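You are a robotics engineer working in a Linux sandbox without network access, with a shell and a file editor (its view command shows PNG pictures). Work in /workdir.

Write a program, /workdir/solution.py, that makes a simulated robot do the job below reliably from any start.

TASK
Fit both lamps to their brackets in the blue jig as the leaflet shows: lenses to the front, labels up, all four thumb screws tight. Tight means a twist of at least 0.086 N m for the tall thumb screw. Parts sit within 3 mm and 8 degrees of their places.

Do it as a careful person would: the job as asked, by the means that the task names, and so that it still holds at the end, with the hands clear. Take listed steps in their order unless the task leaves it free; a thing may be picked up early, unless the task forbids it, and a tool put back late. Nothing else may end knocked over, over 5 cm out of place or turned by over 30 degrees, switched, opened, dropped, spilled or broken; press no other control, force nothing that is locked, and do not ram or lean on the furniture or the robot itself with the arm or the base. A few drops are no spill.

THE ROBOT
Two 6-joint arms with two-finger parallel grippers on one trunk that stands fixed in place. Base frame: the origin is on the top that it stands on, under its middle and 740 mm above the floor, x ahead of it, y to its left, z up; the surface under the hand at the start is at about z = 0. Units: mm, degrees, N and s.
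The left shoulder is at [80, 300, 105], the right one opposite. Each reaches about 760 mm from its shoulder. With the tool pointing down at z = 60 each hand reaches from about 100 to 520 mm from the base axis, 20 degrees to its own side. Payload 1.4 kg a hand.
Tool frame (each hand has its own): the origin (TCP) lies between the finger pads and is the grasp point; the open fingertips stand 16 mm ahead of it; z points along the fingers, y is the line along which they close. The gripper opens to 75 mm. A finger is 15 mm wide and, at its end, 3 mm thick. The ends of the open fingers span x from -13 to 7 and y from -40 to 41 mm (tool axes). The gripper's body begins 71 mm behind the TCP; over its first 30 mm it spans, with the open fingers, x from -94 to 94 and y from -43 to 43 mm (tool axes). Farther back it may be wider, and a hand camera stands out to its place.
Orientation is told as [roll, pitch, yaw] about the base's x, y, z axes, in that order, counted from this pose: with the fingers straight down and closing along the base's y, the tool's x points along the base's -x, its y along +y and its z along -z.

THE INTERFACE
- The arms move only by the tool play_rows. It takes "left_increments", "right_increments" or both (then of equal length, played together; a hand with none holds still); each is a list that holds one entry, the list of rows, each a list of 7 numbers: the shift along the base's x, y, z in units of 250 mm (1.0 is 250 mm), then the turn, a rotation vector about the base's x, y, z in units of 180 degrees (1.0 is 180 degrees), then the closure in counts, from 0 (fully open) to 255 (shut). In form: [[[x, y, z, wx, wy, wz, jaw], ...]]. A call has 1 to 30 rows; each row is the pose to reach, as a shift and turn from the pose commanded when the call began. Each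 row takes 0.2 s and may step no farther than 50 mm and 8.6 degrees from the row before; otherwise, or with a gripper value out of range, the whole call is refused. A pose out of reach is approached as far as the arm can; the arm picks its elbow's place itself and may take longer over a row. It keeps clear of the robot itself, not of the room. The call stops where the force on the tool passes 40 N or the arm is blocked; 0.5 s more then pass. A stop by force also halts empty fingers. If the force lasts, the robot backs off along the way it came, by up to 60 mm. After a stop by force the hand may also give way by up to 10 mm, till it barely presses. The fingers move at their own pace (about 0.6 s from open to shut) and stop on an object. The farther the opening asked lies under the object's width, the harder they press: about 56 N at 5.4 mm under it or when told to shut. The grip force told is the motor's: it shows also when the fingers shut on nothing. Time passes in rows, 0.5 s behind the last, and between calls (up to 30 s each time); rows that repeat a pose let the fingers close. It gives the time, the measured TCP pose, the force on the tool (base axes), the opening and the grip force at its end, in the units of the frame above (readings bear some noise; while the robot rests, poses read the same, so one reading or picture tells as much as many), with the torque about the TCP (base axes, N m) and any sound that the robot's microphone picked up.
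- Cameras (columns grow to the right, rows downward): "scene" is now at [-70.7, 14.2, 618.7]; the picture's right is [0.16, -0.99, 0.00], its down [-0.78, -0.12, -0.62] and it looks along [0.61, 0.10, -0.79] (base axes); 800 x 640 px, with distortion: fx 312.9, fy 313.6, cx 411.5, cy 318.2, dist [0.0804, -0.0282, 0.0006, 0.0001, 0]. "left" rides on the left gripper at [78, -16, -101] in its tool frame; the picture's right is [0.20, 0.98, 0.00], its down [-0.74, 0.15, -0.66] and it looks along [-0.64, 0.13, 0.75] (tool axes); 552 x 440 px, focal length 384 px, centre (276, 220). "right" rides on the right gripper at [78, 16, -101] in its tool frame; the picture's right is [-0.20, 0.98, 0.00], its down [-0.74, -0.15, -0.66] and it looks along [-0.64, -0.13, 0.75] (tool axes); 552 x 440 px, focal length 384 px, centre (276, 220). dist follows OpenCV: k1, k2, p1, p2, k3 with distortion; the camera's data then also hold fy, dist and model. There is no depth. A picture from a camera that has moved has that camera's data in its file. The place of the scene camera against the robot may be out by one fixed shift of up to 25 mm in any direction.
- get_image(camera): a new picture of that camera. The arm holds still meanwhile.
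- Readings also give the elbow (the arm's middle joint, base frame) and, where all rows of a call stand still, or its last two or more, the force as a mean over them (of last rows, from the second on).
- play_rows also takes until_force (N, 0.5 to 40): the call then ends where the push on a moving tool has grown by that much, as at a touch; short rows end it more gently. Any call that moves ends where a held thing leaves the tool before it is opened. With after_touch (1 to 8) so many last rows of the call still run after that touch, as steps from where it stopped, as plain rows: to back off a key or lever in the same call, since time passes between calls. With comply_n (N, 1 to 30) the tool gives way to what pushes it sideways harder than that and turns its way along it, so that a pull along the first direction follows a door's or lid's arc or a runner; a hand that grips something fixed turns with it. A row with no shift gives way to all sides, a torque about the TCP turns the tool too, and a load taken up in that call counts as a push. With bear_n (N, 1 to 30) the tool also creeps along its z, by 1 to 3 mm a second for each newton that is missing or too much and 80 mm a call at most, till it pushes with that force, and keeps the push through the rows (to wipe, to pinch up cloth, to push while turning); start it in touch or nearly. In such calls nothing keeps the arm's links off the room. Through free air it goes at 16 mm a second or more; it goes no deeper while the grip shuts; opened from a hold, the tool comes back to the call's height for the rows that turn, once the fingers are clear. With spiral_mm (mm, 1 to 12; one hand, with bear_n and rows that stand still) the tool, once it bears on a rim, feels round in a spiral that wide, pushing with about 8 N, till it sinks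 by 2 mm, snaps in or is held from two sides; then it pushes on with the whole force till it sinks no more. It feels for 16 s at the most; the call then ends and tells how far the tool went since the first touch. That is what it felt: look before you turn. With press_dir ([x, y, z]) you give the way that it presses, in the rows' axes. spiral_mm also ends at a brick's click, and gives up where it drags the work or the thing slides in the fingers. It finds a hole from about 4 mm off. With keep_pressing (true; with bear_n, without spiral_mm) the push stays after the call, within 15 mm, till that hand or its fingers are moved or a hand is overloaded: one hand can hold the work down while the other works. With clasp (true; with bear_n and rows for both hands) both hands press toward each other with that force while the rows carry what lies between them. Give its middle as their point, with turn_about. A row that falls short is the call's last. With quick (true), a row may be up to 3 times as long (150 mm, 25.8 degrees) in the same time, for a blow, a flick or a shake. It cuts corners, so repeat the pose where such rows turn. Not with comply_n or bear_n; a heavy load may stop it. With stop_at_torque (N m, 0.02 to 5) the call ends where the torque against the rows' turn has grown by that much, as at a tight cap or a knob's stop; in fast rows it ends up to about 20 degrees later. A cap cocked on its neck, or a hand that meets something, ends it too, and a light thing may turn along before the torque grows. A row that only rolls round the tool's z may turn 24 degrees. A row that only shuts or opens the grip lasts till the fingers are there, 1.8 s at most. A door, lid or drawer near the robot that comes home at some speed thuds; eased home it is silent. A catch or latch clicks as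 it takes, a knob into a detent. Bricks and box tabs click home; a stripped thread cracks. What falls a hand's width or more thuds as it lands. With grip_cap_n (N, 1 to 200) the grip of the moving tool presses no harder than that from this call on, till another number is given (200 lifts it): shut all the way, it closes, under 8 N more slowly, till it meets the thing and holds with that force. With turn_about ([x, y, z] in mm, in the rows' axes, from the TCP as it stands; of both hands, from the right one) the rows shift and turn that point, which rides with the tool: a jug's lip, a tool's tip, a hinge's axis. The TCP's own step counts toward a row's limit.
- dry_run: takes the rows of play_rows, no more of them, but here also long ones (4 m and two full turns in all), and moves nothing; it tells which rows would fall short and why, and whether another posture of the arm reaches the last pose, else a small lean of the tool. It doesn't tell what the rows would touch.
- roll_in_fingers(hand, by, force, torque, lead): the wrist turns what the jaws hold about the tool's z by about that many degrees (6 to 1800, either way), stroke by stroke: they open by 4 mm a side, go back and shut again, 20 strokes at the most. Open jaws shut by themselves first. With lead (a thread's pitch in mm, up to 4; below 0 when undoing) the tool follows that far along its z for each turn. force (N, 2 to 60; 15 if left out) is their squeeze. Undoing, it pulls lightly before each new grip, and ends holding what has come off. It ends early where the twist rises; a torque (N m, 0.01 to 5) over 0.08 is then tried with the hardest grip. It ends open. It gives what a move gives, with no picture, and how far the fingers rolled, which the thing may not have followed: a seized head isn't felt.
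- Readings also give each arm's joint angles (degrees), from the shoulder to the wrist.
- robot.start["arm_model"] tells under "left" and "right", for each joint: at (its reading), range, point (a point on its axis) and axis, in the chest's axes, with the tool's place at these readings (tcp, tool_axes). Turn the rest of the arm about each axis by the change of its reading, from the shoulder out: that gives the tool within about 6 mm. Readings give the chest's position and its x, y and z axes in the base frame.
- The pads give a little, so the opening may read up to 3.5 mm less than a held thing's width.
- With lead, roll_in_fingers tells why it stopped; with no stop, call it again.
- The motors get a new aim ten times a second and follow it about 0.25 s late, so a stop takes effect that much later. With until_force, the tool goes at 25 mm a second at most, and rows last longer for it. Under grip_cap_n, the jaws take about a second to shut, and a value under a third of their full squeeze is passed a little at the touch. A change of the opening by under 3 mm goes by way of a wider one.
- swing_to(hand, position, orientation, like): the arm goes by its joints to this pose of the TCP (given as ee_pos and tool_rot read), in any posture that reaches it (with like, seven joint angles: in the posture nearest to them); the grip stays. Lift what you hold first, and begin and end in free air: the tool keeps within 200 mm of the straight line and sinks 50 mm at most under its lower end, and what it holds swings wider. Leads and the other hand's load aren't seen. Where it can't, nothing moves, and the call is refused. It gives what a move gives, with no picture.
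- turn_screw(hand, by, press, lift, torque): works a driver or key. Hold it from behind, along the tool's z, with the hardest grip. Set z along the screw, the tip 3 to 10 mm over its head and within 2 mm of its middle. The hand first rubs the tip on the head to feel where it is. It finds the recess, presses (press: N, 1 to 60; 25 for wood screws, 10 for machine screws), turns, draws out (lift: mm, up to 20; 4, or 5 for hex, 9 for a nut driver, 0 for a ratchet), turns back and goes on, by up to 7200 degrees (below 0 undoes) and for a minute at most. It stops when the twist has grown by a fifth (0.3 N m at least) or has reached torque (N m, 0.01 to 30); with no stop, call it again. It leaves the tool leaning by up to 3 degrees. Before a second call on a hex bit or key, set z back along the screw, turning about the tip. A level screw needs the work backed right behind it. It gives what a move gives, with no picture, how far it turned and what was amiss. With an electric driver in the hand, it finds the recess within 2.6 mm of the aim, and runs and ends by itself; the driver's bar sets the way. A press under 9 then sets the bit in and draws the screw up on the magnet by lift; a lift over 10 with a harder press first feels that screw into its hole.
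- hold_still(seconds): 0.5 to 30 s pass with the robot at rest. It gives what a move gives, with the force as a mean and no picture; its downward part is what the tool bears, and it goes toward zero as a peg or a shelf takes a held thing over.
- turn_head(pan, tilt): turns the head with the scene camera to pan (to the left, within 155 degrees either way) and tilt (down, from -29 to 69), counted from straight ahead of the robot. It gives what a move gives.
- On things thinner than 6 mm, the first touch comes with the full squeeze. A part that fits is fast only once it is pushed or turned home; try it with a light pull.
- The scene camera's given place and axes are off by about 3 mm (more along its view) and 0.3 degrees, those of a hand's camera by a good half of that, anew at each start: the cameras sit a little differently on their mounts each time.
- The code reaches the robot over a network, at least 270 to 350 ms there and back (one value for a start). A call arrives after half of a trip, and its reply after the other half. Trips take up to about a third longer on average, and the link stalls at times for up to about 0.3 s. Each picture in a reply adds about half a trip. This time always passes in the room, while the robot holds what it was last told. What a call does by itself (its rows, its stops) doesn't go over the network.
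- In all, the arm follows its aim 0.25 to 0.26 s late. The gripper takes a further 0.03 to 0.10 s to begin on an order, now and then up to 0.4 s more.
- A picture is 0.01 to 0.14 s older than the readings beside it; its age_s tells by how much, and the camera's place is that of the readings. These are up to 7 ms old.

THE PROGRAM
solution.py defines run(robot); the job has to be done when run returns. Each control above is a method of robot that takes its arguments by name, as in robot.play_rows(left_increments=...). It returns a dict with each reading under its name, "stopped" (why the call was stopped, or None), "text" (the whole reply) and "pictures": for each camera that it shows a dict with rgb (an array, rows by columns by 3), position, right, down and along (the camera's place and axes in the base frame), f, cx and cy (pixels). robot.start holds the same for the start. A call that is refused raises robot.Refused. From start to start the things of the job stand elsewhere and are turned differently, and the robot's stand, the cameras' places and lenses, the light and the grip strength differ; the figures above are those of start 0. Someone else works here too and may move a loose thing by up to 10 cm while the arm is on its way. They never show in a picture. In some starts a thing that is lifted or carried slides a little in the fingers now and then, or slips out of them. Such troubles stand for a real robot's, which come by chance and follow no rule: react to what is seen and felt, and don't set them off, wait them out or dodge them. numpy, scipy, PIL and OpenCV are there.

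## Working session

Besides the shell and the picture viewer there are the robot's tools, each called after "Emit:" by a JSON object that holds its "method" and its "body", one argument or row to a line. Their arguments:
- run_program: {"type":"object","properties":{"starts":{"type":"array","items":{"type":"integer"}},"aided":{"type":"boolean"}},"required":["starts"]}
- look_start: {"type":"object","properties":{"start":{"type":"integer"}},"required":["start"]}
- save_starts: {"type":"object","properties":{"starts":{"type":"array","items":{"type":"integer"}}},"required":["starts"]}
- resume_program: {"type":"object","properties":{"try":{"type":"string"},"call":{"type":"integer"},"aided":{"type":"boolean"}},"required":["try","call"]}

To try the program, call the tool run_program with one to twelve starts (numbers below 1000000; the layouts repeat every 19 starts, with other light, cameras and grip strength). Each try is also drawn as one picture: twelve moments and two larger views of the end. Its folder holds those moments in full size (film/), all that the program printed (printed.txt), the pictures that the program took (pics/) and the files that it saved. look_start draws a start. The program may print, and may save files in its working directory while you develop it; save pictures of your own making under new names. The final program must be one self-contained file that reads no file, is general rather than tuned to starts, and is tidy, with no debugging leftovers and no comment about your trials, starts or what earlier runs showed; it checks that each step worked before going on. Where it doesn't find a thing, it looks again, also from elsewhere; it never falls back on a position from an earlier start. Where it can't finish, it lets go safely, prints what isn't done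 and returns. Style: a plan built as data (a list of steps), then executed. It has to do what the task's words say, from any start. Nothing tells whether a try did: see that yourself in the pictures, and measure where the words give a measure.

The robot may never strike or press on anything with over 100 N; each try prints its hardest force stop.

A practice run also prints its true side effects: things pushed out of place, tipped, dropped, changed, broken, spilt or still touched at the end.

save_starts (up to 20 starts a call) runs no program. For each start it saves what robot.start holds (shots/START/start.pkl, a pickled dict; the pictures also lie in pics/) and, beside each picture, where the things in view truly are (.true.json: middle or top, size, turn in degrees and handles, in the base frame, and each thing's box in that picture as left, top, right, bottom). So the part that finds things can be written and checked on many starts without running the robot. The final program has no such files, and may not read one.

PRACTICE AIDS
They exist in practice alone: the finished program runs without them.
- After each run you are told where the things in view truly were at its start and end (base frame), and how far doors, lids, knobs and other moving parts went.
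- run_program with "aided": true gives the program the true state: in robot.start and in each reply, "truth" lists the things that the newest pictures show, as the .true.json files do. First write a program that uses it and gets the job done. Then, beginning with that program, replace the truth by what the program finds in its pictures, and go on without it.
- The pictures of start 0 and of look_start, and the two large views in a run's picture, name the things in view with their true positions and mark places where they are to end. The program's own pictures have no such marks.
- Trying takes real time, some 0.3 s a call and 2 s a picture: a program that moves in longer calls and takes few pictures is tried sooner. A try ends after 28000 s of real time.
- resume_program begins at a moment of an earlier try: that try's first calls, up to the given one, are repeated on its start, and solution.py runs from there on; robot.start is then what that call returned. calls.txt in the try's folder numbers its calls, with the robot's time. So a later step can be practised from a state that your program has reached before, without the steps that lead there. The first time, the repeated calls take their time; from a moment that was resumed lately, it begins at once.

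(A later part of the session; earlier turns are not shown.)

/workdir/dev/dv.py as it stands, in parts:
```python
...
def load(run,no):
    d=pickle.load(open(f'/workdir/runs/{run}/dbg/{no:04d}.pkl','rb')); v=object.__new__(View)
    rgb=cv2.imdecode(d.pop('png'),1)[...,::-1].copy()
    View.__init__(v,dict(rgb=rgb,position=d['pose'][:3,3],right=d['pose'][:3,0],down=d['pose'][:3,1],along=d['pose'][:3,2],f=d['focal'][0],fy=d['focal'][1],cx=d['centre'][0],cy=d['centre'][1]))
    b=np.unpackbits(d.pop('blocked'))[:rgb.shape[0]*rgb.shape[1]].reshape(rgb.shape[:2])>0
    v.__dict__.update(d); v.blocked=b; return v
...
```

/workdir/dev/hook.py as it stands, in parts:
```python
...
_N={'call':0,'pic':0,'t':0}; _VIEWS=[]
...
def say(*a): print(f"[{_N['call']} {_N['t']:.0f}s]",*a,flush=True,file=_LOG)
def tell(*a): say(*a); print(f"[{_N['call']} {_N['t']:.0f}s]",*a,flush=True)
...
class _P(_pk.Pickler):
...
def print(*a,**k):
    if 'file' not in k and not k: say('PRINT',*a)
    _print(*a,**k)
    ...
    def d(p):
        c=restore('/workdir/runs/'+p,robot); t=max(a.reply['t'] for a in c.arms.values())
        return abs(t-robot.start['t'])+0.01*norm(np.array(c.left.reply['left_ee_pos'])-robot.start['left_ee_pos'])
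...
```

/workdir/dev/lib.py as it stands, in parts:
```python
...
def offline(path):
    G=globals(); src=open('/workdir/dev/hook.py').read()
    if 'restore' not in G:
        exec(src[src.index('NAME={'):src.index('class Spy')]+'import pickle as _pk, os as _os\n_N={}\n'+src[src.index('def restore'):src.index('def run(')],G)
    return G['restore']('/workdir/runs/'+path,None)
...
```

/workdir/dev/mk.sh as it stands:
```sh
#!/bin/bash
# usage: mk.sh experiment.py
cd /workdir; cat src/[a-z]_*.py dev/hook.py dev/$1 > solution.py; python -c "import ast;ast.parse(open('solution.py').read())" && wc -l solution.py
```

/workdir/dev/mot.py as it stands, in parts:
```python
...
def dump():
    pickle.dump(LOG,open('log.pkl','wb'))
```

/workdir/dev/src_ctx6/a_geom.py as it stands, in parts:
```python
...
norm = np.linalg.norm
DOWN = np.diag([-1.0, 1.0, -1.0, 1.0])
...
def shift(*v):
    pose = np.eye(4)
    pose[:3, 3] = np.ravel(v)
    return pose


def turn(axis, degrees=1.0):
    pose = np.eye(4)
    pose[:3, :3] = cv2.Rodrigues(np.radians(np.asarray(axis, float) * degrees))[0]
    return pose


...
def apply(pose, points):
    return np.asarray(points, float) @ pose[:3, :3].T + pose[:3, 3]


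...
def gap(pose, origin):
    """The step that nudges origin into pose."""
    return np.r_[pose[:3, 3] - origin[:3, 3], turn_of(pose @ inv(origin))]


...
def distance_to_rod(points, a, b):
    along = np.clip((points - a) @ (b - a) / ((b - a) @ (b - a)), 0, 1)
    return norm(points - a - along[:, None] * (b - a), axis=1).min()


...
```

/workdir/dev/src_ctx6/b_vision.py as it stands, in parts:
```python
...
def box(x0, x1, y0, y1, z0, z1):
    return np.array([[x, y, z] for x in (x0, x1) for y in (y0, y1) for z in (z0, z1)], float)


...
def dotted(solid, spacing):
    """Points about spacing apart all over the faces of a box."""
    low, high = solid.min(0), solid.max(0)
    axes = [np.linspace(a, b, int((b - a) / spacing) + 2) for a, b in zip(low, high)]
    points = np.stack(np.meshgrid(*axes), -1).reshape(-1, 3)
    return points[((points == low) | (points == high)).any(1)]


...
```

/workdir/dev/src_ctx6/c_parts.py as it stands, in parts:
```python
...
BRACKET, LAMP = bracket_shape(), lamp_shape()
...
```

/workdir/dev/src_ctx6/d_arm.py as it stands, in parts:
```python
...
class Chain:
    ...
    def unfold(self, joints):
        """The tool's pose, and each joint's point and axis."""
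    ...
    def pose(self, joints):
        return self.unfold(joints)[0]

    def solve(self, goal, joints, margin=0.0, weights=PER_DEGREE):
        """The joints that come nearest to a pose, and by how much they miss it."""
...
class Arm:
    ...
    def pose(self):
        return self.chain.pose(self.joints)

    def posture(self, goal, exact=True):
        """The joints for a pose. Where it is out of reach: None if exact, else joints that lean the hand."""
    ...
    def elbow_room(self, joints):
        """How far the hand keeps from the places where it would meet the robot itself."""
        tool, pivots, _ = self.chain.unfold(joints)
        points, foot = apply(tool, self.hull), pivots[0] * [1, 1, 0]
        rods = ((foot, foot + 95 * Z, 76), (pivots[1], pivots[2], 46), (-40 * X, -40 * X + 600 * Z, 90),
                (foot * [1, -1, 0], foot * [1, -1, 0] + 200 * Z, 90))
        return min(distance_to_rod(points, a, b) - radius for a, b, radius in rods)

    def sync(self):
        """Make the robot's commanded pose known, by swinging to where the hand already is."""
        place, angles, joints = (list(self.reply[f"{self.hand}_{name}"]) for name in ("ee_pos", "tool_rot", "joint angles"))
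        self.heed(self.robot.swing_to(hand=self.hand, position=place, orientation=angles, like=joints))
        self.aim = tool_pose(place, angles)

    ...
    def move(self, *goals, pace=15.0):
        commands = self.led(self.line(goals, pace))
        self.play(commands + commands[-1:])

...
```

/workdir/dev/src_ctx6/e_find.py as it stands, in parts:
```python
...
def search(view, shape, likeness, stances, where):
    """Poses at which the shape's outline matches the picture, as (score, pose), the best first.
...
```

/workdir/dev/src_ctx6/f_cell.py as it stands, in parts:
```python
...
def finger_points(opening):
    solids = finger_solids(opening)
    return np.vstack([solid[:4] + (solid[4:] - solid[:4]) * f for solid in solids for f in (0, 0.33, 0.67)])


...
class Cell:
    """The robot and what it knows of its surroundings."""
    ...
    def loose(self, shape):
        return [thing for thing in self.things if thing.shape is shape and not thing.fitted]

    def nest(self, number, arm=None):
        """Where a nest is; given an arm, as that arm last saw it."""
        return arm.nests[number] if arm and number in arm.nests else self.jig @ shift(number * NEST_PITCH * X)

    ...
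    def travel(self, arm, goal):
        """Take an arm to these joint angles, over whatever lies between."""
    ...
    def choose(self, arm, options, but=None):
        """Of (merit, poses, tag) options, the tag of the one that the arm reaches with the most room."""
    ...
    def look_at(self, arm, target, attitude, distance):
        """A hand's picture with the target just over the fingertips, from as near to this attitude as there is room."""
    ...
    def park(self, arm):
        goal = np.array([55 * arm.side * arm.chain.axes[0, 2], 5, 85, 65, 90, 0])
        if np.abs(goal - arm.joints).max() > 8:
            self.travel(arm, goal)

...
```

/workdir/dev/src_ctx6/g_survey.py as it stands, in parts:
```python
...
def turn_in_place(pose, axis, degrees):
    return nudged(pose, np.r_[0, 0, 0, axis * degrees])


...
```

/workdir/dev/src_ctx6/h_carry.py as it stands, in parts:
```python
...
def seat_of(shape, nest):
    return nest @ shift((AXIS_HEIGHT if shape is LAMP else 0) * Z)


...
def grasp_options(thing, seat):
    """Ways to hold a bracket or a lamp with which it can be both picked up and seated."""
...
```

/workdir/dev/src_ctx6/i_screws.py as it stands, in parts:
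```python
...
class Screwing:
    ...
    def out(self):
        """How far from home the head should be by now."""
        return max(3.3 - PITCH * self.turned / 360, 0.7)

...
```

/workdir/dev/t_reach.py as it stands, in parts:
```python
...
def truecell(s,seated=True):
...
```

```bash
cd /workdir; grep -n -B14 -A6 "FELT 5.3" runs/029_start31/log.txt | cut -c1-230; grep -h "TRUTH" runs/029_start31/log.txt | head -2 | cut -c1-700; grep -h "FELT" runs/029*/log.txt | awk '{printf "%s ",$NF}'
```

```text
225-[163 396s]     play l 5 at [244.22 111.98 182.04] q-cmd [-0.18 -0.6   0.03 -0.48 -0.46 -1.06] open 75.0 0.2 F [1.5, -0.1, 1.5]
226-[164 396s]   sight NEST share 0.99 n 83 at [310.24 121.8   63.19] moved [ 1.16 -1.23  1.2  -0.32  0.3  -0.03]
227-[164 396s]   sight LAMP share 0.81 n 143 at [312.88 121.53 110.09] moved [ 2.4  -0.53  0.9  -0.19 -4.69  0.59]
228-[164 396s] checkpoint after step 5
229-[164 396s] ===== 6 fit and tighten the rear lamp's left screw
230-[164 396s] > pick_screw
231-[166 405s]     play l 32 at [242.09  23.83  81.98] q-cmd [ 0.26 -0.17 -0.5   1.09 -0.7   0.94] open 75.0 0.1 F [0.1, -0.3, 0.5]
232-[167 405s]   sight SCREW share 0.97 n 33 at [247.77  16.51  16.45] moved [-4.22  3.21  3.95 -0.   -0.    0.01]
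233-[168 407s]     play l 1 at [242.14  22.81  82.27] q-cmd [ 0.29 -0.2  -0.55  0.89 -0.69  0.91] open 38.1 0.1 F [0.0, -1.7, 0.9]
234-[169 411s]     play l 14 at [245.38  16.46  43.82] q-cmd [ 0.02 -0.02  0.37 -0.35 -0.07 -0.02] open 38.1 0.1 F [0.2, -0.1, 0.5]
235-[169 411s]   settle left 1 calls [-0.47  0.47 -1.54  0.1  -0.01 -0.03] bias [-0.03 -0.4  -0.17 -0.03  0.04 -0.04]
236-[170 411s]   sight SCREW share 0.98 n 59 at [248.11  18.11  19.3 ] moved [ 0.35  1.6   2.85 -0.03  0.02 -0.  ]
237-[171 416s]     play l 17 at [245.41  16.8   28.46] q-cmd [ 0.34 -1.24 -0.75  1.84  0.43 -0.11] open 38.1 0.1 F [-2.3, 1.4, 5.0]
238-[171 416s]   ease left [-0.79 -0.8  10.25  0.   -0.44 -0.44] 
239:[171 416s]   FELT 5.3
240-[172 419s]     play l 11 at [246.54  15.81  37.77] q-cmd [ 0.08  0.19 -0.22 -0.15  0.23  0.11] open 38.1 0.2 F [-0.4, -1.0, -0.6]
241-[173 421s]     play l 9 at [246.44  17.9   37.69] q-cmd [-0.02 -0.12  0.18 -0.13  0.13 -0.01] open 38.1 0.0 F [-0.5, 0.0, -1.1]
242-[173 421s]   settle left 2 calls [ 0.25  0.3   0.21  0.05 -0.22  0.02] bias [-0.1  -0.53 -0.06  0.   -0.18 -0.13]
243-[174 423s]     play l 1 at [246.36  17.59  37.69] q-cmd [-0.01 -0.15  0.18 -0.23  0.04 -0.06] open 19.2 56.9 F [1.1, 1.2, -0.2]
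244-[175 426s]     play l 11 at [246.78  17.54  49.71] q-cmd [-0.07 -0.17  0.27 -0.39 -0.07 -0.15] open 19.2 56.9 F [-0.8, -2.0, -0.3]
245-[175 426s]   ease left [ 0.42 -0.05  0.02 -0.25 -0.06 -0.07] 
[14 22s] TRUTH [('bracket', [236, 268, 28], 65.0, 0), ('lamp', [383, 273, 33], -64.0, 90), ('bracket', [184, 390, 28], 43.0, 0), ('lamp', [401, 429, 33], -94.0, 90), ('screw', [166, -60, 17], -83.0, 0), ('screw', [160, -10, 17], -83.0, 0), ('screw', [155, 39, 17], -83.0, 0), ('screw', [238, 20, 9], 67.0, 0), ('tray', [357, -665, 18], -87.0, 0), ('reflector', [277, -820, 9], -90.0, 0), ('lens', [367, -820, 7], -90.0, 0), ('tray', [57, 845, 13], -90.0, 0)]
[40 93s] TRUTH [('bracket', [236, 268, 28], 65.0, 0), ('lamp', [383, 273, 33], -64.0, 90), ('bracket', [184, 390, 28], 43.0, 0), ('lamp', [401, 429, 33], -94.0, 90), ('screw', [166, -60, 17], -83.0, 0), ('screw', [160, -10, 17], -83.0, 0), ('screw', [155, 39, 17], -83.0, 0), ('screw', [238, 20, 9], 67.0, 0), ('tray', [357, -665, 18], -87.0, 0)]
0.7 1.4 0.5 9.7 0.4 6.1 0.0 8.7 8.9 8.5 5.3 
```

```bash
cd /workdir; for s in 22 23 24 31; do echo "== $s"; grep -h -E "STROKE|PRINT|=====|THREAD|GRIPPED" runs/029_start$s/log.txt | sed -n '7,200p' | grep -E "twist|PRINT|=====|THREAD|GRIPPED" | cut -c1-250; done
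```

```text
== 22
[152 381s] ===== 6 fit and tighten the rear lamp's left screw
[185 479s] THREAD True (0, 0) [ 0.91 -1.57  6.12] [('lamp', [441, 22, 108], -89.0, 90), ('bracket', [435, 21, 91], -90.0, 1), ('screw', [435, 63, 108], -178.0, 90)]
[189 497s] STROKE out 3.1 [ 1.54 -2.08  0.73] spin -53 twist 0.020 19.8 22.7 helper [ -3.76 -14.55  91.08] 
[191 507s] STROKE out 3.0 [ 2.1  -1.98  2.59] spin -52 twist -0.019 19.8 17.0 helper [ -3.76 -14.55  91.08] 
[193 517s] STROKE out 2.8 [ 1.76 -1.94 -1.15] spin -52 twist 0.033 19.5 16.2 helper [ -3.86 -14.55  91.18] 
[218 627s] PRINT Could not fit and tighten the rear lamp's left screw: the right hand did not close on the lamp.
[249 717s] PRINT Could not fit and tighten the rear lamp's left screw: the right hand did not close on the lamp.
[281 809s] GRIPPED [  5.39 -18.34  66.04] 47.4 [-2.3, -1.1, 4.5] [('lamp', [441, 21, 108], -90.0, 91), ('bracket', [435, 20, 90], -90.0, 0), ('screw', [435, 60, 108], 180.0, 90)]
[284 819s] STROKE out 0.7 [ 1.7  -0.57 -0.66] spin -52 twist 0.026 19.5 60.2 helper [  5.46 -18.01  66.37] [('lamp', [441, 21, 108], -90.0, 91), ('bracket', [435, 21, 91], -90.0, 1), ('screw', [435, 60, 109], 0.0, 90)]
[287 828s] STROKE out 0.7 [ 0.59  1.19 -0.39] spin -52 twist -0.040 19.2 59.7 helper [  5.5  -18.31  66.03] [('lamp', [441, 21, 108], -90.0, 91), ('bracket', [436, 20, 91], -90.0, 0), ('screw', [435, 60, 108], 0.0, 90)]
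[290 839s] STROKE out 0.7 [ 3.11 -2.85  0.8 ] spin -53 twist 0.033 19.2 60.2 helper [  5.75 -18.79  66.13] [('lamp', [442, 20, 108], -90.0, 91), ('bracket', [435, 20, 90], -90.0, 0), ('screw', [436, 59, 108], 179.0, 90)]
[293 850s] STROKE out 0.7 [ 2.47 -1.53 -1.38] spin -52 twist 0.015 19.2 60.0 helper [  5.1  -18.57  66.3 ] [('lamp', [441, 20, 108], -90.0, 91), ('bracket', [435, 20, 90], -90.0, 0), ('screw', [435, 59, 109], -180.0, 90)]
[296 860s] STROKE out 0.7 [ 2.79 -1.86 -0.82] spin -53 twist -0.016 19.2 60.1 helper [  5.43 -18.74  66.11] [('lamp', [441, 20, 108], -90.0, 91), ('bracket', [435, 20, 90], -90.0, 0), ('screw', [435, 58, 108], 180.0, 90)]
[299 870s] STROKE out 0.7 [ 3.12 -2.24 -1.26] spin -53 twist 0.036 18.9 59.5 helper [  5.3  -18.45  66.08] [('lamp', [441, 20, 108], -90.0, 91), ('bracket', [435, 20, 90], -89.0, 0), ('screw', [435, 59, 108], 1.0, 90)]
[302 881s] STROKE out 0.7 [ 2.75 -2.58  0.49] spin -53 twist 0.053 19.2 59.8 helper [  5.44 -18.83  66.1 ] [('lamp', [441, 20, 108], -90.0, 91), ('bracket', [436, 20, 90], -90.0, 0), ('screw', [435, 58, 108], 0.0, 90)]
[305 891s] STROKE out 0.7 [1.37 0.31 1.38] spin -53 twist -0.095 19.5 60.0 helper [  5.41 -18.41  66.  ] [('lamp', [441, 21, 108], -90.0, 91), ('bracket', [435, 20, 91], -90.0, 1), ('screw', [435, 59, 108], 1.0, 90)]
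[308 902s] STROKE out 0.7 [ 2.76 -1.93 -0.07] spin -52 twist 0.109 19.2 59.7 helper [  5.42 -18.52  66.  ] [('lamp', [441, 21, 108], -90.0, 91), ('bracket', [435, 20, 91], -90.0, 1), ('screw', [435, 59, 108], 180.0, 90)]
[311 912s] STROKE out 0.7 [ 2.53 -1.92 -1.27] spin -52 twist 0.215 19.2 59.8 helper [  5.23 -18.62  65.98] [('lamp', [441, 20, 108], -90.0, 91), ('bracket', [435, 20, 90], -90.0, 1), ('screw', [435, 58, 108], -180.0, 90)]
[314 922s] STROKE out 0.7 [ 1.21 -0.86  0.52] spin -51 twist 0.286 19.5 59.6 helper [  5.34 -18.71  66.02] [('lamp', [441, 21, 108], -90.0, 91), ('bracket', [435, 20, 91], -90.0, 1), ('screw', [435, 59, 108], -180.0, 90)]
[324 941s] ===== 7 fit and tighten the front lamp's left screw
[341 980s] PRINT Could not fit and tighten the front lamp's left screw: row 1 steps farther than a row can; nothing moved.
[363 1038s] PRINT Could not fit and tighten the front lamp's left screw: the left hand was stopped: it would meet the robot.
[367 1043s] PRINT Could not fit and tighten the front lamp's left screw: the left hand was stopped: it would meet the robot.
== 23
[148 363s] ===== 6 fit and tighten the rear lamp's left screw
[178 453s] THREAD True (0, 0) [ 0.38 -0.28 10.98] [('bracket', [435, 21, 91], 90.0, 2), ('lamp', [441, 22, 108], -90.0, 90), ('screw', [435, 64, 108], 0.0, 90)]
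[182 472s] STROKE out 3.1 [1.43 0.08 2.35] spin -60 twist 0.050 19.7 20.5 helper [ -7.   -15.26  89.45] 
[184 483s] STROKE out 3.0 [ 1.92 -0.9   3.8 ] spin -60 twist -0.033 19.7 21.0 helper [ -7.   -15.26  89.45] 
[186 492s] STROKE out 2.8 [-0.47  2.76  1.62] spin -60 twist -0.085 19.7 22.8 helper [ -7.8  -14.96  89.58] 
[211 607s] PRINT Could not fit and tighten the rear lamp's left screw: the right hand did not close on the lamp.
[244 698s] GRIPPED [  3.37 -19.66  64.41] 47.6 [-0.1, -0.6, 4.8] [('bracket', [435, 20, 90], 90.0, 0), ('lamp', [442, 21, 108], -90.0, 91), ('screw', [435, 60, 108], -180.0, 90)]
[247 708s] STROKE out 0.7 [ 2.96 -1.08 -0.77] spin -60 twist 0.091 19.1 56.0 helper [  3.47 -19.77  64.6 ] [('bracket', [435, 20, 90], 90.0, 1), ('lamp', [442, 21, 109], -90.0, 92), ('screw', [436, 59, 109], 179.0, 90)]
[250 718s] STROKE out 0.7 [-0.31  3.62  2.2 ] spin -60 twist -0.005 19.1 56.1 helper [  3.66 -19.46  64.28] [('bracket', [435, 21, 92], 90.0, 1), ('lamp', [441, 22, 108], -89.0, 91), ('screw', [435, 60, 108], 0.0, 90)]
[253 729s] STROKE out 0.7 [ 1.95 -1.29  0.36] spin -60 twist 0.101 19.4 55.9 helper [  3.66 -19.76  64.49] [('bracket', [435, 21, 91], 90.0, 0), ('lamp', [442, 21, 108], -89.0, 91), ('screw', [435, 60, 108], 1.0, 90)]
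[256 739s] STROKE out 0.7 [0.17 2.56 2.01] spin -60 twist 0.011 19.1 56.2 helper [  3.66 -19.56  64.38] [('bracket', [436, 21, 92], 90.0, 1), ('lamp', [441, 21, 108], -89.0, 91), ('screw', [435, 60, 108], 179.0, 90)]
[259 750s] STROKE out 0.7 [ 2.97 -1.96  0.03] spin -60 twist 0.098 19.1 56.2 helper [  3.46 -19.96  64.4 ] [('bracket', [435, 20, 90], 90.0, 0), ('lamp', [441, 21, 108], -90.0, 91), ('screw', [435, 59, 108], -180.0, 90)]
[262 760s] STROKE out 0.7 [-0.27  3.91  1.92] spin -60 twist 0.030 19.1 55.6 helper [  3.56 -19.77  64.47] [('bracket', [436, 21, 92], 90.0, 1), ('lamp', [441, 21, 108], -90.0, 91), ('screw', [435, 59, 108], -179.0, 90)]
[265 771s] STROKE out 0.7 [ 1.94 -2.16  0.12] spin -58 twist 0.592 19.1 56.1 helper [  3.55 -19.95  64.38] [('bracket', [435, 20, 91], 91.0, 0), ('lamp', [441, 21, 108], -89.0, 90), ('screw', [435, 59, 108], 0.0, 91)]
[268 781s] STROKE out 0.7 [0.84 0.26 1.54] spin -59 twist 0.211 19.1 56.0 helper [  3.55 -20.06  64.47] [('bracket', [436, 20, 91], 91.0, 1), ('lamp', [441, 21, 108], -89.0, 90), ('screw', [435, 59, 108], 0.0, 90)]
[278 800s] ===== 7 fit and tighten the front lamp's left screw
[330 961s] THREAD False (0, 0) [-0.08  0.73 18.09] [('bracket', [299, 20, 90], -90.0, 0), ('lamp', [305, 20, 108], -90.0, 90), ('screw', [298, 76, 107], 174.0, 89)]
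[341 1000s] THREAD False (-1.2, 0) [-2.62 -0.26 17.71] [('bracket', [299, 20, 90], -90.0, 0), ('lamp', [305, 20, 108], -90.0, 90), ('screw', [297, 75, 104], 175.0, 89)]
[352 1038s] THREAD True (1.2, 0) [0.99 0.99 1.98] [('bracket', [299, 19, 90], -90.0, 0), ('lamp', [305, 19, 108], -90.0, 90), ('screw', [299, 61, 108], -180.0, 90)]
[356 1056s] STROKE out 3.1 [0.17 1.55 2.81] spin -38 twist 0.001 19.7 20.8 helper [ -5.73 -15.    91.31] 
[358 1067s] STROKE out 3.0 [0.16 1.25 2.52] spin -38 twist 0.033 19.7 25.2 helper [ -5.93 -15.11  91.3 ] 
[360 1077s] STROKE out 2.8 [0.28 1.77 2.71] spin -38 twist 0.013 19.7 20.6 helper [ -6.23 -15.5   91.42] 
[388 1198s] GRIPPED [  3.17 -20.13  65.58] 47.6 [0.0, -0.6, 6.5] [('bracket', [299, 21, 92], -90.0, 2), ('lamp', [306, 22, 108], -89.0, 91), ('screw', [299, 61, 108], 1.0, 90)]
[391 1210s] STROKE out 0.7 [1.77 0.26 0.4 ] spin -37 twist 0.041 19.4 55.8 helper [  3.26 -21.12  65.69] [('bracket', [299, 21, 91], -90.0, 1), ('lamp', [306, 21, 108], -89.0, 91), ('screw', [299, 60, 108], 1.0, 90)]
[394 1220s] STROKE out 0.7 [ 2.    0.23 -0.  ] spin -37 twist -0.010 19.4 56.6 helper [  2.96 -21.12  65.69] [('bracket', [300, 21, 91], -90.0, 1), ('lamp', [306, 21, 108], -89.0, 91), ('screw', [299, 60, 108], 179.0, 91)]
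[397 1232s] STROKE out 0.7 [0.53 0.78 0.44] spin -38 twist 0.022 19.1 56.1 helper [  3.17 -20.93  65.67] [('bracket', [299, 21, 91], -90.0, 1), ('lamp', [305, 22, 108], -89.0, 91), ('screw', [299, 60, 108], -179.0, 90)]
[400 1243s] STROKE out 0.7 [ 1.67 -0.34  0.21] spin -38 twist -0.019 19.1 55.2 helper [  2.86 -21.22  65.77] [('bracket', [299, 21, 91], -90.0, 1), ('lamp', [305, 21, 108], -89.0, 91), ('screw', [299, 60, 108], -179.0, 90)]
[403 1254s] STROKE out 0.7 [ 1.67 -0.14  0.11] spin -38 twist -0.002 19.1 55.7 helper [  2.76 -21.42  65.68] [('bracket', [299, 21, 91], -90.0, 1), ('lamp', [305, 21, 108], -89.0, 91), ('screw', [299, 59, 108], 0.0, 90)]
[406 1265s] STROKE out 0.7 [ 2.2  -0.31 -0.5 ] spin -37 twist 0.061 19.1 55.3 helper [  2.76 -21.52  65.68] [('bracket', [299, 20, 91], -89.0, 1), ('lamp', [305, 21, 108], -89.0, 91), ('screw', [299, 59, 108], 1.0, 90)]
[409 1277s] STROKE out 0.7 [0.56 1.47 0.14] spin -37 twist 0.041 19.4 56.2 helper [  2.66 -21.52  65.68] [('bracket', [299, 20, 90], -89.0, 0), ('lamp', [305, 21, 108], -89.0, 91), ('screw', [299, 59, 108], 1.0, 90)]
[412 1288s] STROKE out 0.7 [0.69 0.72 0.22] spin -38 twist -0.000 19.1 55.6 helper [  2.76 -21.62  65.67] [('bracket', [299, 20, 90], -89.0, 0), ('lamp', [305, 21, 108], -89.0, 91), ('screw', [299, 59, 108], -179.0, 90)]
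[415 1299s] STROKE out 0.7 [ 3.6  -0.81 -0.47] spin -37 twist 0.082 19.1 56.2 helper [  2.66 -21.82  65.67] [('bracket', [299, 20, 91], -90.0, 1), ('lamp', [306, 20, 108], -90.0, 91), ('screw', [299, 58, 108], -180.0, 90)]
[418 1310s] STROKE out 0.7 [-1.4   3.83  1.29] spin -38 twist -0.114 19.1 56.0 helper [  2.66 -21.62  65.68] [('bracket', [299, 20, 90], -89.0, 0), ('lamp', [305, 21, 108], -89.0, 91), ('screw', [299, 59, 108], -179.0, 90)]
[421 1322s] STROKE out 0.7 [-1.01  2.77  0.69] spin -38 twist -0.059 19.1 56.1 helper [  2.56 -21.53  65.66] [('bracket', [299, 20, 90], -90.0, 1), ('lamp', [305, 21, 108], -89.0, 91), ('screw', [299, 59, 108], -179.0, 90)]
[424 1333s] STROKE out 0.7 [ 3.77 -1.    0.13] spin -37 twist -0.030 19.1 56.1 helper [  2.55 -21.92  65.59] [('bracket', [299, 20, 90], -89.0, 0), ('lamp', [306, 20, 108], -89.0, 91), ('screw', [299, 58, 108], -179.0, 90)]
[427 1344s] STROKE out 0.7 [ 2.82 -0.42 -0.05] spin -37 twist 0.108 19.1 55.8 helper [  2.55 -21.92  65.58] [('bracket', [299, 20, 90], -89.0, 0), ('lamp', [306, 20, 108], -89.0, 91), ('screw', [299, 58, 108], -179.0, 90)]
[430 1355s] STROKE out 0.7 [-3.08  4.11  1.44] spin -37 twist 0.098 19.1 55.8 helper [  2.56 -21.72  65.57] [('bracket', [299, 20, 90], -89.0, 0), ('lamp', [305, 21, 108], -89.0, 90), ('screw', [299, 59, 108], -179.0, 90)]
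[433 1366s] STROKE out 0.7 [-3.31  4.67  1.56] spin -37 twist 0.080 19.4 56.3 helper [  2.56 -21.72  65.56] [('bracket', [299, 20, 90], -89.0, 0), ('lamp', [305, 21, 108], -89.0, 90), ('screw', [299, 59, 108], -179.0, 90)]
[436 1377s] STROKE out 0.7 [ 3.96 -0.64 -0.38] spin -36 twist 0.185 19.1 56.6 helper [  2.55 -22.12  65.56] [('bracket', [299, 20, 90], -90.0, 0), ('lamp', [306, 20, 108], -90.0, 91), ('screw', [299, 58, 108], -180.0, 90)]
[439 1388s] STROKE out 0.7 [ 3.68 -1.02 -0.09] spin -37 twist 0.188 19.1 56.0 helper [  2.55 -22.12  65.58] [('bracket', [299, 20, 90], -89.0, 0), ('lamp', [306, 20, 108], -89.0, 91), ('screw', [299, 58, 108], -179.0, 90)]
[442 1399s] STROKE out 0.7 [ 3.54 -1.16 -0.08] spin -37 twist 0.082 19.1 55.9 helper [  2.55 -22.02  65.58] [('bracket', [299, 20, 90], -89.0, 0), ('lamp', [306, 20, 108], -89.0, 91), ('screw', [299, 58, 108], -179.0, 90)]
[445 1410s] STROKE out 0.7 [-0.74  1.79  0.57] spin -37 twist 0.081 19.1 56.3 helper [  2.46 -21.82  65.47] [('bracket', [299, 20, 90], -89.0, 0), ('lamp', [305, 21, 108], -89.0, 90), ('screw', [299, 59, 108], -179.0, 90)]
[445 1410s] PRINT Could not fit and tighten the front lamp's left screw: the screw does not get tight.
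[477 1502s] PRINT Could not fit and tighten the front lamp's left screw: the right hand did not close on the lamp.
[507 1589s] PRINT Could not fit and tighten the front lamp's left screw: the right hand did not close on the lamp.
== 24
[148 365s] ===== 6 fit and tighten the rear lamp's left screw
[178 457s] PRINT Could not fit and tighten the rear lamp's left screw: the left hand was stopped: stopped in row 9 (left hand): the held thing left the tool; the commanded pose is now the measured one.
[208 539s] PRINT Could not fit and tighten the rear lamp's left screw: the left hand was stopped: stopped in row 17 (left hand): the held thing left the tool; the commanded pose is now the measured one.
[236 621s] PRINT Could not fit and tighten the rear lamp's left screw: the right hand did not get to where it was sent.
== 31
[164 396s] ===== 6 fit and tighten the rear lamp's left screw
[197 494s] THREAD True (0, 0) [1.86 0.23 9.2 ] [('bracket', [435, 121, 91], 90.0, 1), ('lamp', [441, 122, 108], -90.0, 90), ('screw', [435, 163, 108], -1.0, 90)]
[201 512s] STROKE out 3.1 [ 3.25 -1.17  3.58] spin -76 twist -0.015 19.5 16.2 helper [ -3.19 -14.19  91.02] 
[203 523s] STROKE out 3.0 [ 2.93 -0.65  2.19] spin -76 twist -0.010 19.5 16.1 helper [ -3.29 -14.19  91.02] 
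[205 532s] STROKE out 2.8 [2.55 0.37 2.85] spin -76 twist -0.073 19.5 15.7 helper [ -3.29 -14.19  91.02] 
[231 649s] PRINT Could not fit and tighten the rear lamp's left screw: the right hand did not close on the lamp.
[264 746s] PRINT Could not fit and tighten the rear lamp's left screw: the right hand did not close on the lamp.
[295 838s] PRINT Could not fit and tighten the rear lamp's left screw: the right hand did not close on the lamp.
```

```bash
cd /workdir; cat dev/x15.py dev/t_self.py; grep -h "NOTE" runs/029_start23/log.txt | cut -c1-200 | head; cd dev; cat > /tmp/t1.py <<'E'
from dv import *
cell=offline('029_start22/ck/0324.pkl'); arm=cell.left
v=load('029_start22',360); T=v.tool.copy(); T[:3,3]=[182.35,-11,48]
def rods(arm,q):
    tool,pivots,_=arm.chain.unfold(q); points,foot=apply(tool,arm.hull),pivots[0]*[1,1,0]
    R=((foot, foot + 95 * Z, 76), (pivots[1], pivots[2], 46), (-40 * X, -40 * X + 600 * Z, 90),(foot * [1, -1, 0], foot * [1, -1, 0] + 200 * Z, 90))
    return [round(distance_to_rod(points,a,b)-r) for a,b,r in R], pivots
q=arm.posture(T,False); print(T,q,rods(arm,q))
cell=offline('029_start29/ck/0070.pkl'); arm=cell.left
th=cell.loose(BRACKET)[0]; flip,g=cell.choose(arm,grasp_options(th,seat_of(BRACKET,cell.nest(0))),but=th); P=th.pose@turn(Z,flip)
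cell.travel=lambda a,q:print(q,a.chain.pose(q),rods(a,q)); arm.look=lambda:None
cell.look_at(arm,apply(P,BRACKET.corners.mean(0)),P@g,215)
print(arm.chain.points,arm.chain.axes,arm.chain.at)
E
python /tmp/t1.py 2>&1 || PYTHONPATH=. python /tmp/t1.py
```

```text
def main(robot):
    cell=Cell(robot); cell.jig=shift(299,20,62)
    for a in cell.arms.values():
        a.sync(); a.move(shift(-70, 0, 90) @ turn_in_place(a.pose, Y, -15), pace=25); cell.park(a)
    arm=cell.left; cell.travel(arm,np.array([10*arm.chain.axes[0,2],15,75,60,90,0.])); rng=np.random.default_rng(0); out=[]
    while len(out)<420:
        if len(out)%3:
            r=rng.uniform(60,220); a=np.radians(rng.uniform(-80,70)); p=[80+r*np.cos(a),300+r*np.sin(a),rng.uniform(15,180)]
        else: p=[rng.uniform(20,200),rng.uniform(-260,150),rng.uniform(15,150)]; a=np.arctan2(p[1]-300,p[0]-80)
        T=shift(p)@turn(Z,np.degrees(a)+rng.uniform(-100,100))@turn(Y,-rng.uniform(-25,50))@DOWN
        q,miss=arm.chain.solve(T,np.array([np.degrees(a)*arm.chain.axes[0,2],25,80,60,90,0]),5)
        if miss>.5: continue
        path=arm.joints+(q-arm.joints)*(1-(1-np.arange(1,25)/24)**1.6)[:,None]
        st=[gap(arm.chain.pose(x),arm.aim) for x in path]
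        if max(norm(s[3:]) for s in st)>170: continue
        try: o=robot.r.dry_run(left_increments=[[[*(s[:3]/250),*(s[3:]/180),0] for s in st]])
        except Exception as e: say(e); continue
        out.append((path,{k:v for k,v in o.items() if 'short' in k or 'reach' in k}))
    _pk.dump((out,cell.right.joints),open('dry.pkl','wb'))
    for p,o in out[:8]: tell(str(o)[:400])
from t_reach import *
import re,collections
out,rq=pickle.load(open('/workdir/runs/026_start0/dry.pkl','rb'))
cell=truecell(0); arm=cell.left
print(collections.Counter(re.sub(r'[\d.]+','N',str(o))[:150] for p,o in out).most_common(6))
good,bad=[],[]
for p,o in out:
    t=str(o); m=re.search(r'row (\d+): ([^;]*)',t)
    if not m: good+=list(p[-14::3])+[p[-1]]; continue
    k=int(m[1])-1
    if 'body' in m[2] or 'arm would' in m[2]: bad.append(p[k]); good+=list(p[max(k-3,0):k])
    else: good+=list(p[max(k-3,0):k])
print(len(good),len(bad))
pickle.dump((good,bad),open('/tmp/self.pkl','wb'))
for q in bad[:40]:
    T,P,A=arm.chain.unfold(q); print(q.round(0),T[:3,3].round(0),'cam',apply(T,[78,-16,-101]).round(0),'wrist',P[4].round(0))
print(arm.chain.points,arm.chain.low,arm.chain.high)
Traceback (most recent call last):
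  File "/tmp/t1.py", line 1, in <module>
    from dv import *
ModuleNotFoundError: No module named 'dv'Traceback (most recent call last):
  File "/tmp/t1.py", line 1, in <module>
    from dv import *
  File "/workdir/dev/dv.py", line 2, in <module>
    from lib import *
  File "/workdir/dev/lib.py", line 3, in <module>
    from mont import mont,pics
  File "/workdir/dev/mont.py", line 1, in <module>
    import sys,pickle,numpy as np,cv2
ModuleNotFoundError: No module named 'cv2'
```

```bash
cd /workdir/dev; echo $PYTHONPATH; cp /tmp/t1.py t1.py; python t1.py
```

```text
[[  0.87   0.01   0.49 182.35]
 [  0.01  -1.    -0.   -11.  ]
 [  0.49   0.01  -0.87  48.  ]
 [  0.     0.     0.     1.  ]] [ 89.6   14.64 116.34  48.73 119.47 -89.81] ([188, 190, 1, 150], array([[ 60.  , 300.1 ,  64.2 ],
       [ 60.15, 280.1 , 105.1 ],
       [ 60.59, 213.4 , 360.56],
       [ 62.2 , -10.94, 245.16],
       [ 62.49, -50.78, 171.41],
       [ 79.56, -11.33, 140.4 ]]))
[ 53.21 -34.39 130.45  78.26 103.9   67.52] [[ -0.93  -0.26   0.25 137.23]
 [ -0.25   0.97   0.07 197.3 ]
 [ -0.26  -0.    -0.97 111.29]
 [  0.     0.     0.     1.  ]] ([30, 35, 54, 340], array([[ 59.9 , 299.8 ,  64.3 ],
       [ 71.82, 283.74, 105.2 ],
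       [-17.48, 403.16, 323.04],
       [132.23, 202.99, 356.95],
       [160.17, 165.7 , 287.18],
       [145.47, 199.55, 249.2 ]]))
[[ 59.9 299.8  64.3]
 [ 79.9 299.5 105.2]
 [191.8 298.2 344.3]
 [443.5 295.3 360.7]
 [481.7 294.9 286. ]
 [441.6 294.9 251.4]] [[ 0.    0.   -1.  ]
 [ 0.01  1.    0.  ]
 [ 0.01  1.    0.  ]
 [ 0.01  1.    0.  ]
 [ 1.   -0.01 -0.02]
 [ 0.02  0.01  1.  ]] [ 0.66 25.08 74.97 80.92 89.2   0.88]
```

```bash
cd /workdir; ls runs/029_start29 runs/029_start29/film | head -40; python - <<'E'
from PIL import Image
import glob
f=sorted(glob.glob('runs/029_start29/film/*'))[-1]; im=Image.open(f); print(f,im.size); im.save('/tmp/a.png')
E
```

```text
runs/029_start29:
calls.txt
ck
dbg
film
film.png
log.txt
pics
printed.txt
solution.py

runs/029_start29/film:
00_0s.png
01_14s.png
02_22s.png
03_50s.png
04_71s.png
05_88s.png
06_99s.png
07_114s.png
08_137s.png
09_171s.png
10_185s.png
11_213s.png
runs/029_start29/film/11_213s.png (640, 400)
```

View /tmp/a.png

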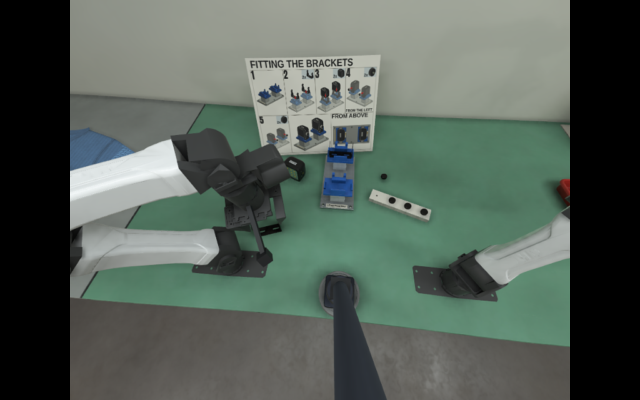

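```bash
cd /workdir; cat > dev/x16.py <<'E'
def main(robot):
    cell=Cell(robot); cell.jig=shift(299,20,62)
    for a in cell.arms.values():
        a.sync(); a.move(shift(-70, 0, 90) @ turn_in_place(a.pose, Y, -15), pace=25); cell.park(a)
    arm=cell.left; cell.travel(arm,np.array([25*arm.chain.axes[0,2]*-1,15,75,60,90,0.])); rng=np.random.default_rng(1); out=[]
    _N['cap']=1e9
    while len(out)<900:
        if len(out)%2:
            r=rng.uniform(80,240); a=np.radians(rng.uniform(-85,75)); p=[60+r*np.cos(a),300+r*np.sin(a),rng.uniform(15,170)]
        else: p=[rng.uniform(90,230),rng.uniform(-200,220),rng.uniform(15,170)]
        a=np.arctan2(p[1]-300,p[0]-60)
        T=shift(p)@turn(Z,np.degrees(a)+rng.uniform(-125,125))@turn(Y,-rng.uniform(-30,50))@turn(X,rng.uniform(-25,25)*(rng.random()<.3))@DOWN
        q,miss=arm.chain.solve(T,np.array([np.degrees(a)*arm.chain.axes[0,2],25,80,60,90,0]),5)
        if miss>.5 or not -35<arm.elbow_room(q)<75: continue
        path=arm.joints+(q-arm.joints)*(1-(1-np.arange(1,25)/24)**1.6)[:,None]
        st=[gap(arm.chain.pose(x),arm.aim) for x in path]
        if max(norm(s[3:]) for s in st)>170: continue
        try: o=robot.r.dry_run(left_increments=[[[*(s[:3]/250),*(s[3:]/180),0] for s in st]])
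        except Exception as e: say(e); continue
        out.append((path,{k:v for k,v in o.items() if 'short' in k or 'reach' in k}))
    _pk.dump((out,cell.right.joints),open('dry.pkl','wb'))
    for p,o in out[:3]: tell(str(o)[:300])
E
dev/mk.sh x16.py
```

```text
1729 solution.py
```

Emit:
{"method": "run_program", "body": {
  "starts": [0]
}}

```text
start 0: the program ran to its end; ended at 349 s after 907 calls; force stops 0; side effects: none; picture: runs/030_start0/film.png
truly, at the start (base frame, mm): steel lamp bracket middle [269.0, 204.0, 28.0], turned 89.0 degrees; taped spot lamp middle [413.0, 151.0, 33.0], turned -68.0 degrees; steel lamp bracket middle [202.0, 192.0, 28.0], turned -62.0 degrees; taped spot lamp middle [409.0, 263.0, 33.0], turned -115.0 degrees; tall thumb screw middle [250.0, -267.0, 17.0], turned -76.0 degrees; tall thumb screw middle [237.0, -218.0, 17.0], turned -76.0 degrees; tall thumb screw middle [225.0, -170.0, 17.0], turned -76.0 degrees; tall thumb screw middle [212.0, -121.0, 17.0], turned -76.0 degrees; screw holder middle [231.0, -194.0, 8.0], turned -76.0 degrees; leaflet middle [611.0, 16.0, 133.0], turned -92.0 degrees
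truly, at the end (base frame, mm): steel lamp bracket middle [269.0, 204.0, 28.0], turned 89.0 degrees; taped spot lamp middle [413.0, 151.0, 33.0], turned -68.0 degrees; steel lamp bracket middle [202.0, 192.0, 28.0], turned -62.0 degrees; taped spot lamp middle [409.0, 263.0, 33.0], turned -115.0 degrees; tall thumb screw middle [250.0, -267.0, 17.0], turned -76.0 degrees; tall thumb screw middle [237.0, -218.0, 17.0], turned -76.0 degrees; tall thumb screw middle [225.0, -170.0, 17.0], turned -76.0 degrees; tall thumb screw middle [212.0, -121.0, 17.0], turned -76.0 degrees; leaflet middle [611.0, 16.0, 133.0], turned -92.0 degrees; scrap tray middle [357.0, -765.0, 18.0], turned -87.0 degrees; round reflector middle [277.0, -920.0, 9.0], turned -90.0 degrees; frosted lens middle [367.0, -920.0, 7.0], turned -90.0 degrees; screw holder middle [231.0, -194.0, 8.0], turned -76.0 degrees
[7 19s] {'every row is in reach': ''}
[7 19s] {'every row is in reach': ''}
[7 19s] {'every row is in reach': ''}
```

```bash
cd /workdir/dev; cat > t_self3.py <<'E'
from t_reach import *
import re,collections
cell=truecell(0); arm=cell.left; good,bad=[],[]
for run in ('026','030'):
  out,rq=pickle.load(open(f'/workdir/runs/{run}_start0/dry.pkl','rb'))
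  print(collections.Counter(re.sub(r'[\d.]+','N',str(o))[:130] for p,o in out).most_common(4))
  for p,o in out:
    t=str(o); m=re.search(r'row (\d+): ([^;]*)',t)
    if not m: good+=[p[-1],p[-8]]; continue
    k=int(m[1])-1
    if 'body' in m[2] or 'arm would' in m[2]: bad.append(p[k]); good+=list(p[max(k-2,0):k-1])
print(len(good),len(bad)); pickle.dump((good,bad),open('/tmp/self.pkl','wb'))
e=np.array([arm.elbow_room(q) for q in bad]); print(np.percentile(e,[5,25,50,75,90,95,99,100]))
for q in np.array(bad)[np.argsort(-e)][:25]:
    T,P,A=arm.chain.unfold(q); print(round(arm.elbow_room(q)),q.round(0),T[:3,3].round(0),'cam',apply(T,[78,-16,-101]).round(0),'wrist',P[4].round(0))
E
python t_self3.py
```

```text
[("{'every row is in reach': ''}", 333), ('{\'left hand would fall short\': "row N, N, N, N, N (row N: the arm would meet the robot\'s body; short by N mm and N degrees; no cle', 16), ('{\'left hand would fall short\': "row N, N, N, N, N, N (row N: the arm would meet the robot\'s body; short by N mm and N degrees; no ', 12), ('{\'left hand would fall short\': "row N, N, N (row N: the arm would meet the robot\'s body; short by N mm and N degrees; no clear pos', 10)]
[("{'every row is in reach': ''}", 769), ('{\'left hand would fall short\': "row N, N, N, N, N (row N: the arm would meet the robot\'s body; short by N mm and N degrees; no cle', 28), ('{\'left hand would fall short\': "row N, N, N, N (row N: the arm would meet the robot\'s body; short by N mm and N degrees; no clear ', 23), ('{\'left hand would fall short\': "row N, N, N (row N: the arm would meet the robot\'s body; short by N mm and N degrees; no clear pos', 21)]
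2422 218
[-37.65 -18.95 -11.13   1.16   9.42  17.81  26.01  40.86]
41 [ 81. -15. 147.  53. 115. -75.] [190. 174.  36.] cam [208. 201. 161.] wrist [ 92.  96. 163.]
34 [ 78.   8. 128.  76.  97. -44.] [134. 191.  49.] cam [162. 201. 174.] wrist [115.  40. 151.]
27 [-88. -15. 141.  58.  86.  50.] [111. 440.  33.] cam [172. 408. 141.] wrist [ 66. 520. 191.]
23 [100. -30. 139.  69.  93. -80.] [ 88. 156.  71.] cam [161. 176. 175.] wrist [ 30. 122. 236.]
23 [-84. -19. 145.  59.  75.  61.] [154. 417.  38.] cam [199. 399. 157.] wrist [ 82. 500. 182.]
23 [ 62. -26. 145.  61.  77. -93.] [133. 172.  29.] cam [216. 228. 109.] wrist [148. 136. 200.]
23 [ 44. -11. 133.  74.  80.  31.] [101. 189.  71.] cam [ 57. 182. 192.] wrist [221. 142. 203.]
20 [  76.   -3.  131.   76.   79. -106.] [105. 161.  35.] cam [208. 144. 109.] wrist [117.  66. 179.]
19 [ 56. -28. 141.  66.  64. -86.] [115. 163.  55.] cam [195. 246. 112.] wrist [164. 148. 224.]
19 [ 41. -22. 146.  58.  86.  67.] [126. 173.  28.] cam [ 70. 129. 135.] wrist [207. 173. 189.]
18 [ 89. -24. 140.  61.  90. -45.] [ 93. 159.  50.] cam [137. 232. 147.] wrist [ 63.  98. 220.]
18 [-23. -36. 133.  80.  86. -57.] [147. 364. 107.] cam [ 65. 399. 200.] wrist [206. 362. 279.]
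17 [-39. -19. 142.  64. 101. -56.] [112. 429.  46.] cam [ 56. 430. 161.] wrist [218. 430. 194.]
15 [  11.  -36.  136.   82.   82. -111.] [182. 296.  89.] cam [216. 383. 178.] wrist [210. 271. 258.]
13 [  1. -32. 134.  79.  88. -46.] [160. 324.  97.] cam [ 96. 374. 197.] wrist [231. 296. 264.]
13 [ -87.  -22.  146.   66.   53. -103.] [133. 421.  30.] cam [  9. 436.  61.] wrist [ 70. 483. 180.]
12 [109. -27. 139.  70.  99. -52.] [ 80. 171.  73.] cam [132. 215. 183.] wrist [ -0. 124. 230.]
11 [ 96. -14. 140.  59.  98. -39.] [ 96. 161.  34.] cam [124. 219. 145.] wrist [ 35.  79. 186.]
11 [ 57. -30. 154.  18.  91.   1.] [190. 101.  30.] cam [107. 194.  62.] wrist [168. 131. 213.]
10 [  7.  -4. 137.  76. 100. -48.] [149. 351.  58.] cam [149. 379. 183.] wrist [277. 272. 162.]
10 [ 55. -31. 137.  80. 100. -53.] [162. 266.  93.] cam [162. 325. 207.] wrist [158. 162. 243.]
10 [-26. -19. 140.  77.  96.  97.] [167. 325.  48.] cam [251. 270. 128.] wrist [231. 384. 200.]
9 [101. -30. 139.  77. 115.  96.] [ 67. 176.  69.] cam [-49. 169. 126.] wrist [ 26. 133. 234.]
9 [-13. -62. 133.  80.  87. -45.] [143. 341. 140.] cam [ 29. 365. 194.] wrist [129. 315. 321.]
9 [-17. -40. 135.  79.  80. -67.] [159. 341. 100.] cam [ 84. 404. 183.] wrist [201. 342. 275.]
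```

```bash
cd /workdir/dev; cat > t_self4.py <<'E'
from t_reach import *
good,bad=pickle.load(open('/tmp/self.pkl','rb')); cell=truecell(0); arm=cell.left
bad=list(bad)+[np.array([53.21,-34.39,130.45,78.26,103.9,67.52]),np.array([89.6,14.64,116.34,48.73,119.47,-89.81])]
GR=dict(fing=finger_points(75),body=dotted(box(-94, 14, -48, 48, -101, -66), 25),cam=np.vstack([dotted(box(14, 60, -15, 15, -115, -85), 25),apply(arm.mount, dotted(box(-16, 16, -16, 16, -24, 2), 20))]),
  w=np.array([[-44,0,-170],[-44,0,-140],[-44,0,-110.]]))
names=[]
def feat(q):
    T,P,A=arm.chain.unfold(q); foot=P[0]*[1,1,0]; out=[]; names.clear()
    R=dict(base=(foot,foot+95*Z),upper=(P[1],P[2]),col=(-40*X,-40*X+600*Z),plate=(foot-70*Y,foot+70*Y),sh=(P[1]-A[1]*35,P[1]+A[1]*35))
    for g,p in list(GR.items())+[('links',None)]:
        p=apply(T,p) if p is not None else P[3:6]
        for r,(a,b) in R.items(): out.append(distance_to_rod(p,a,b)); names.append(g+'-'+r)
    return out
G=np.array([feat(q) for q in good]); B=np.array([feat(q) for q in bad])
th=np.zeros(G.shape[1])
def cost(th): return (B>th).all(1).sum()*8+(G<th).any(1).sum()
for it in range(6):
    for j in np.random.default_rng(it).permutation(len(th)):
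        c=[(cost(np.r_[th[:j],v,th[j+1:]]),v) for v in range(0,170,2)]; th[j]=min(c)[1]
print(cost(th),(B>th).all(1).sum(),(G<th).any(1).sum(),{n:(t,int((B[:,j]<t).sum()),int((G[:,j]<t).sum())) for j,(n,t) in enumerate(zip(names,th)) if t})
print(dict(zip(names,np.percentile(G,0.3,axis=0).round(0))))
for q,f in zip(bad,B):
    if (f>th).all(): print(q.round(0),arm.chain.pose(q)[:3,3].round(0),sorted((round(d),n) for d,n in zip(f-np.percentile(G,0.3,axis=0),names))[:3])
E
python t_self4.py
```

```text
270 16 142 {'fing-base': (np.float64(72.0), 74, 19), 'fing-col': (np.float64(72.0), 5, 4), 'fing-plate': (np.float64(70.0), 49, 31), 'body-col': (np.float64(70.0), 6, 20), 'body-plate': (np.float64(78.0), 1, 2), 'body-sh': (np.float64(46.0), 28, 8), 'cam-base': (np.float64(64.0), 54, 26), 'cam-upper': (np.float64(38.0), 61, 32), 'cam-col': (np.float64(66.0), 11, 25), 'cam-plate': (np.float64(62.0), 3, 1), 'links-col': (np.float64(104.0), 7, 14)}
{'fing-base': np.float64(70.0), 'fing-upper': np.float64(51.0), 'fing-col': np.float64(74.0), 'fing-plate': np.float64(60.0), 'fing-sh': np.float64(41.0), 'body-base': np.float64(70.0), 'body-upper': np.float64(51.0), 'body-col': np.float64(64.0), 'body-plate': np.float64(95.0), 'body-sh': np.float64(46.0), 'cam-base': np.float64(55.0), 'cam-upper': np.float64(32.0), 'cam-col': np.float64(49.0), 'cam-plate': np.float64(73.0), 'cam-sh': np.float64(23.0), 'w-base': np.float64(142.0), 'w-upper': np.float64(121.0), 'w-col': np.float64(107.0), 'w-plate': np.float64(166.0), 'w-sh': np.float64(118.0), 'links-base': np.float64(147.0), 'links-upper': np.float64(125.0), 'links-col': np.float64(91.0), 'links-plate': np.float64(181.0), 'links-sh': np.float64(124.0)}
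[81. 28. 96. 20. 89. -1.] [ 134. -181.   32.] [(75, 'cam-col'), (84, 'links-col'), (95, 'w-col')]
[ 33. -50. 152.  30.  88.  -2.] [241. 178.  87.] [(10, 'cam-base'), (14, 'cam-upper'), (20, 'cam-plate')]
[ 78.  42.  68.  47.  60. -48.] [ 117. -212.   49.] [(127, 'links-upper'), (130, 'fing-col'), (147, 'body-col')]
[82. 47. 52. 48. 95.  8.] [ 144. -249.   75.] [(113, 'cam-col'), (127, 'links-upper'), (139, 'links-col')]
[ 82.  21. 107.  66.  90.   1.] [91. 57. 24.] [(12, 'fing-col'), (26, 'body-col'), (35, 'w-col')]
[ 83.   6. 120.  65.  94. -19.] [107. 108.  44.] [(12, 'body-col'), (27, 'fing-col'), (27, 'w-col')]
[ 90.  48.  60.  70.  99. -85.] [ 132. -170.   31.] [(78, 'body-col'), (86, 'fing-col'), (91, 'w-col')]
[ 87.  23. 102.  13. 101. -12.] [ 129. -180.   52.] [(42, 'links-col'), (54, 'w-col'), (77, 'cam-col')]
[ 83.  42.  73.  47. 102. -43.] [ 180. -177.   27.] [(115, 'links-col'), (117, 'w-col'), (127, 'links-upper')]
[83. 42. 68. 62. 94. 28.] [ 102. -141.   29.] [(29, 'cam-col'), (104, 'body-col'), (110, 'fing-col')]
[ -7. -14. 140.  63.  95. -26.] [170. 348.  38.] [(8, 'cam-upper'), (13, 'cam-base'), (16, 'cam-sh')]
[82. 28. 87. 37. 92. 36.] [ 107. -172.   64.] [(34, 'cam-col'), (86, 'links-col'), (93, 'w-col')]
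[ 83.  25. 107.  71. 106. -31.] [154.  81.  29.] [(28, 'body-col'), (34, 'w-col'), (50, 'fing-col')]
[ 93.  32.  85.  34. 132.  50.] [ 119. -191.   60.] [(39, 'links-col'), (50, 'w-col'), (66, 'cam-col')]
[ 84.  16. 110.  56.  94. -46.] [135.  23.  25.] [(12, 'body-col'), (23, 'fing-col'), (30, 'w-col')]
[ 53. -34. 130.  78. 104.  68.] [137. 198. 111.] [(13, 'fing-upper'), (17, 'fing-base'), (23, 'fing-sh')]
```

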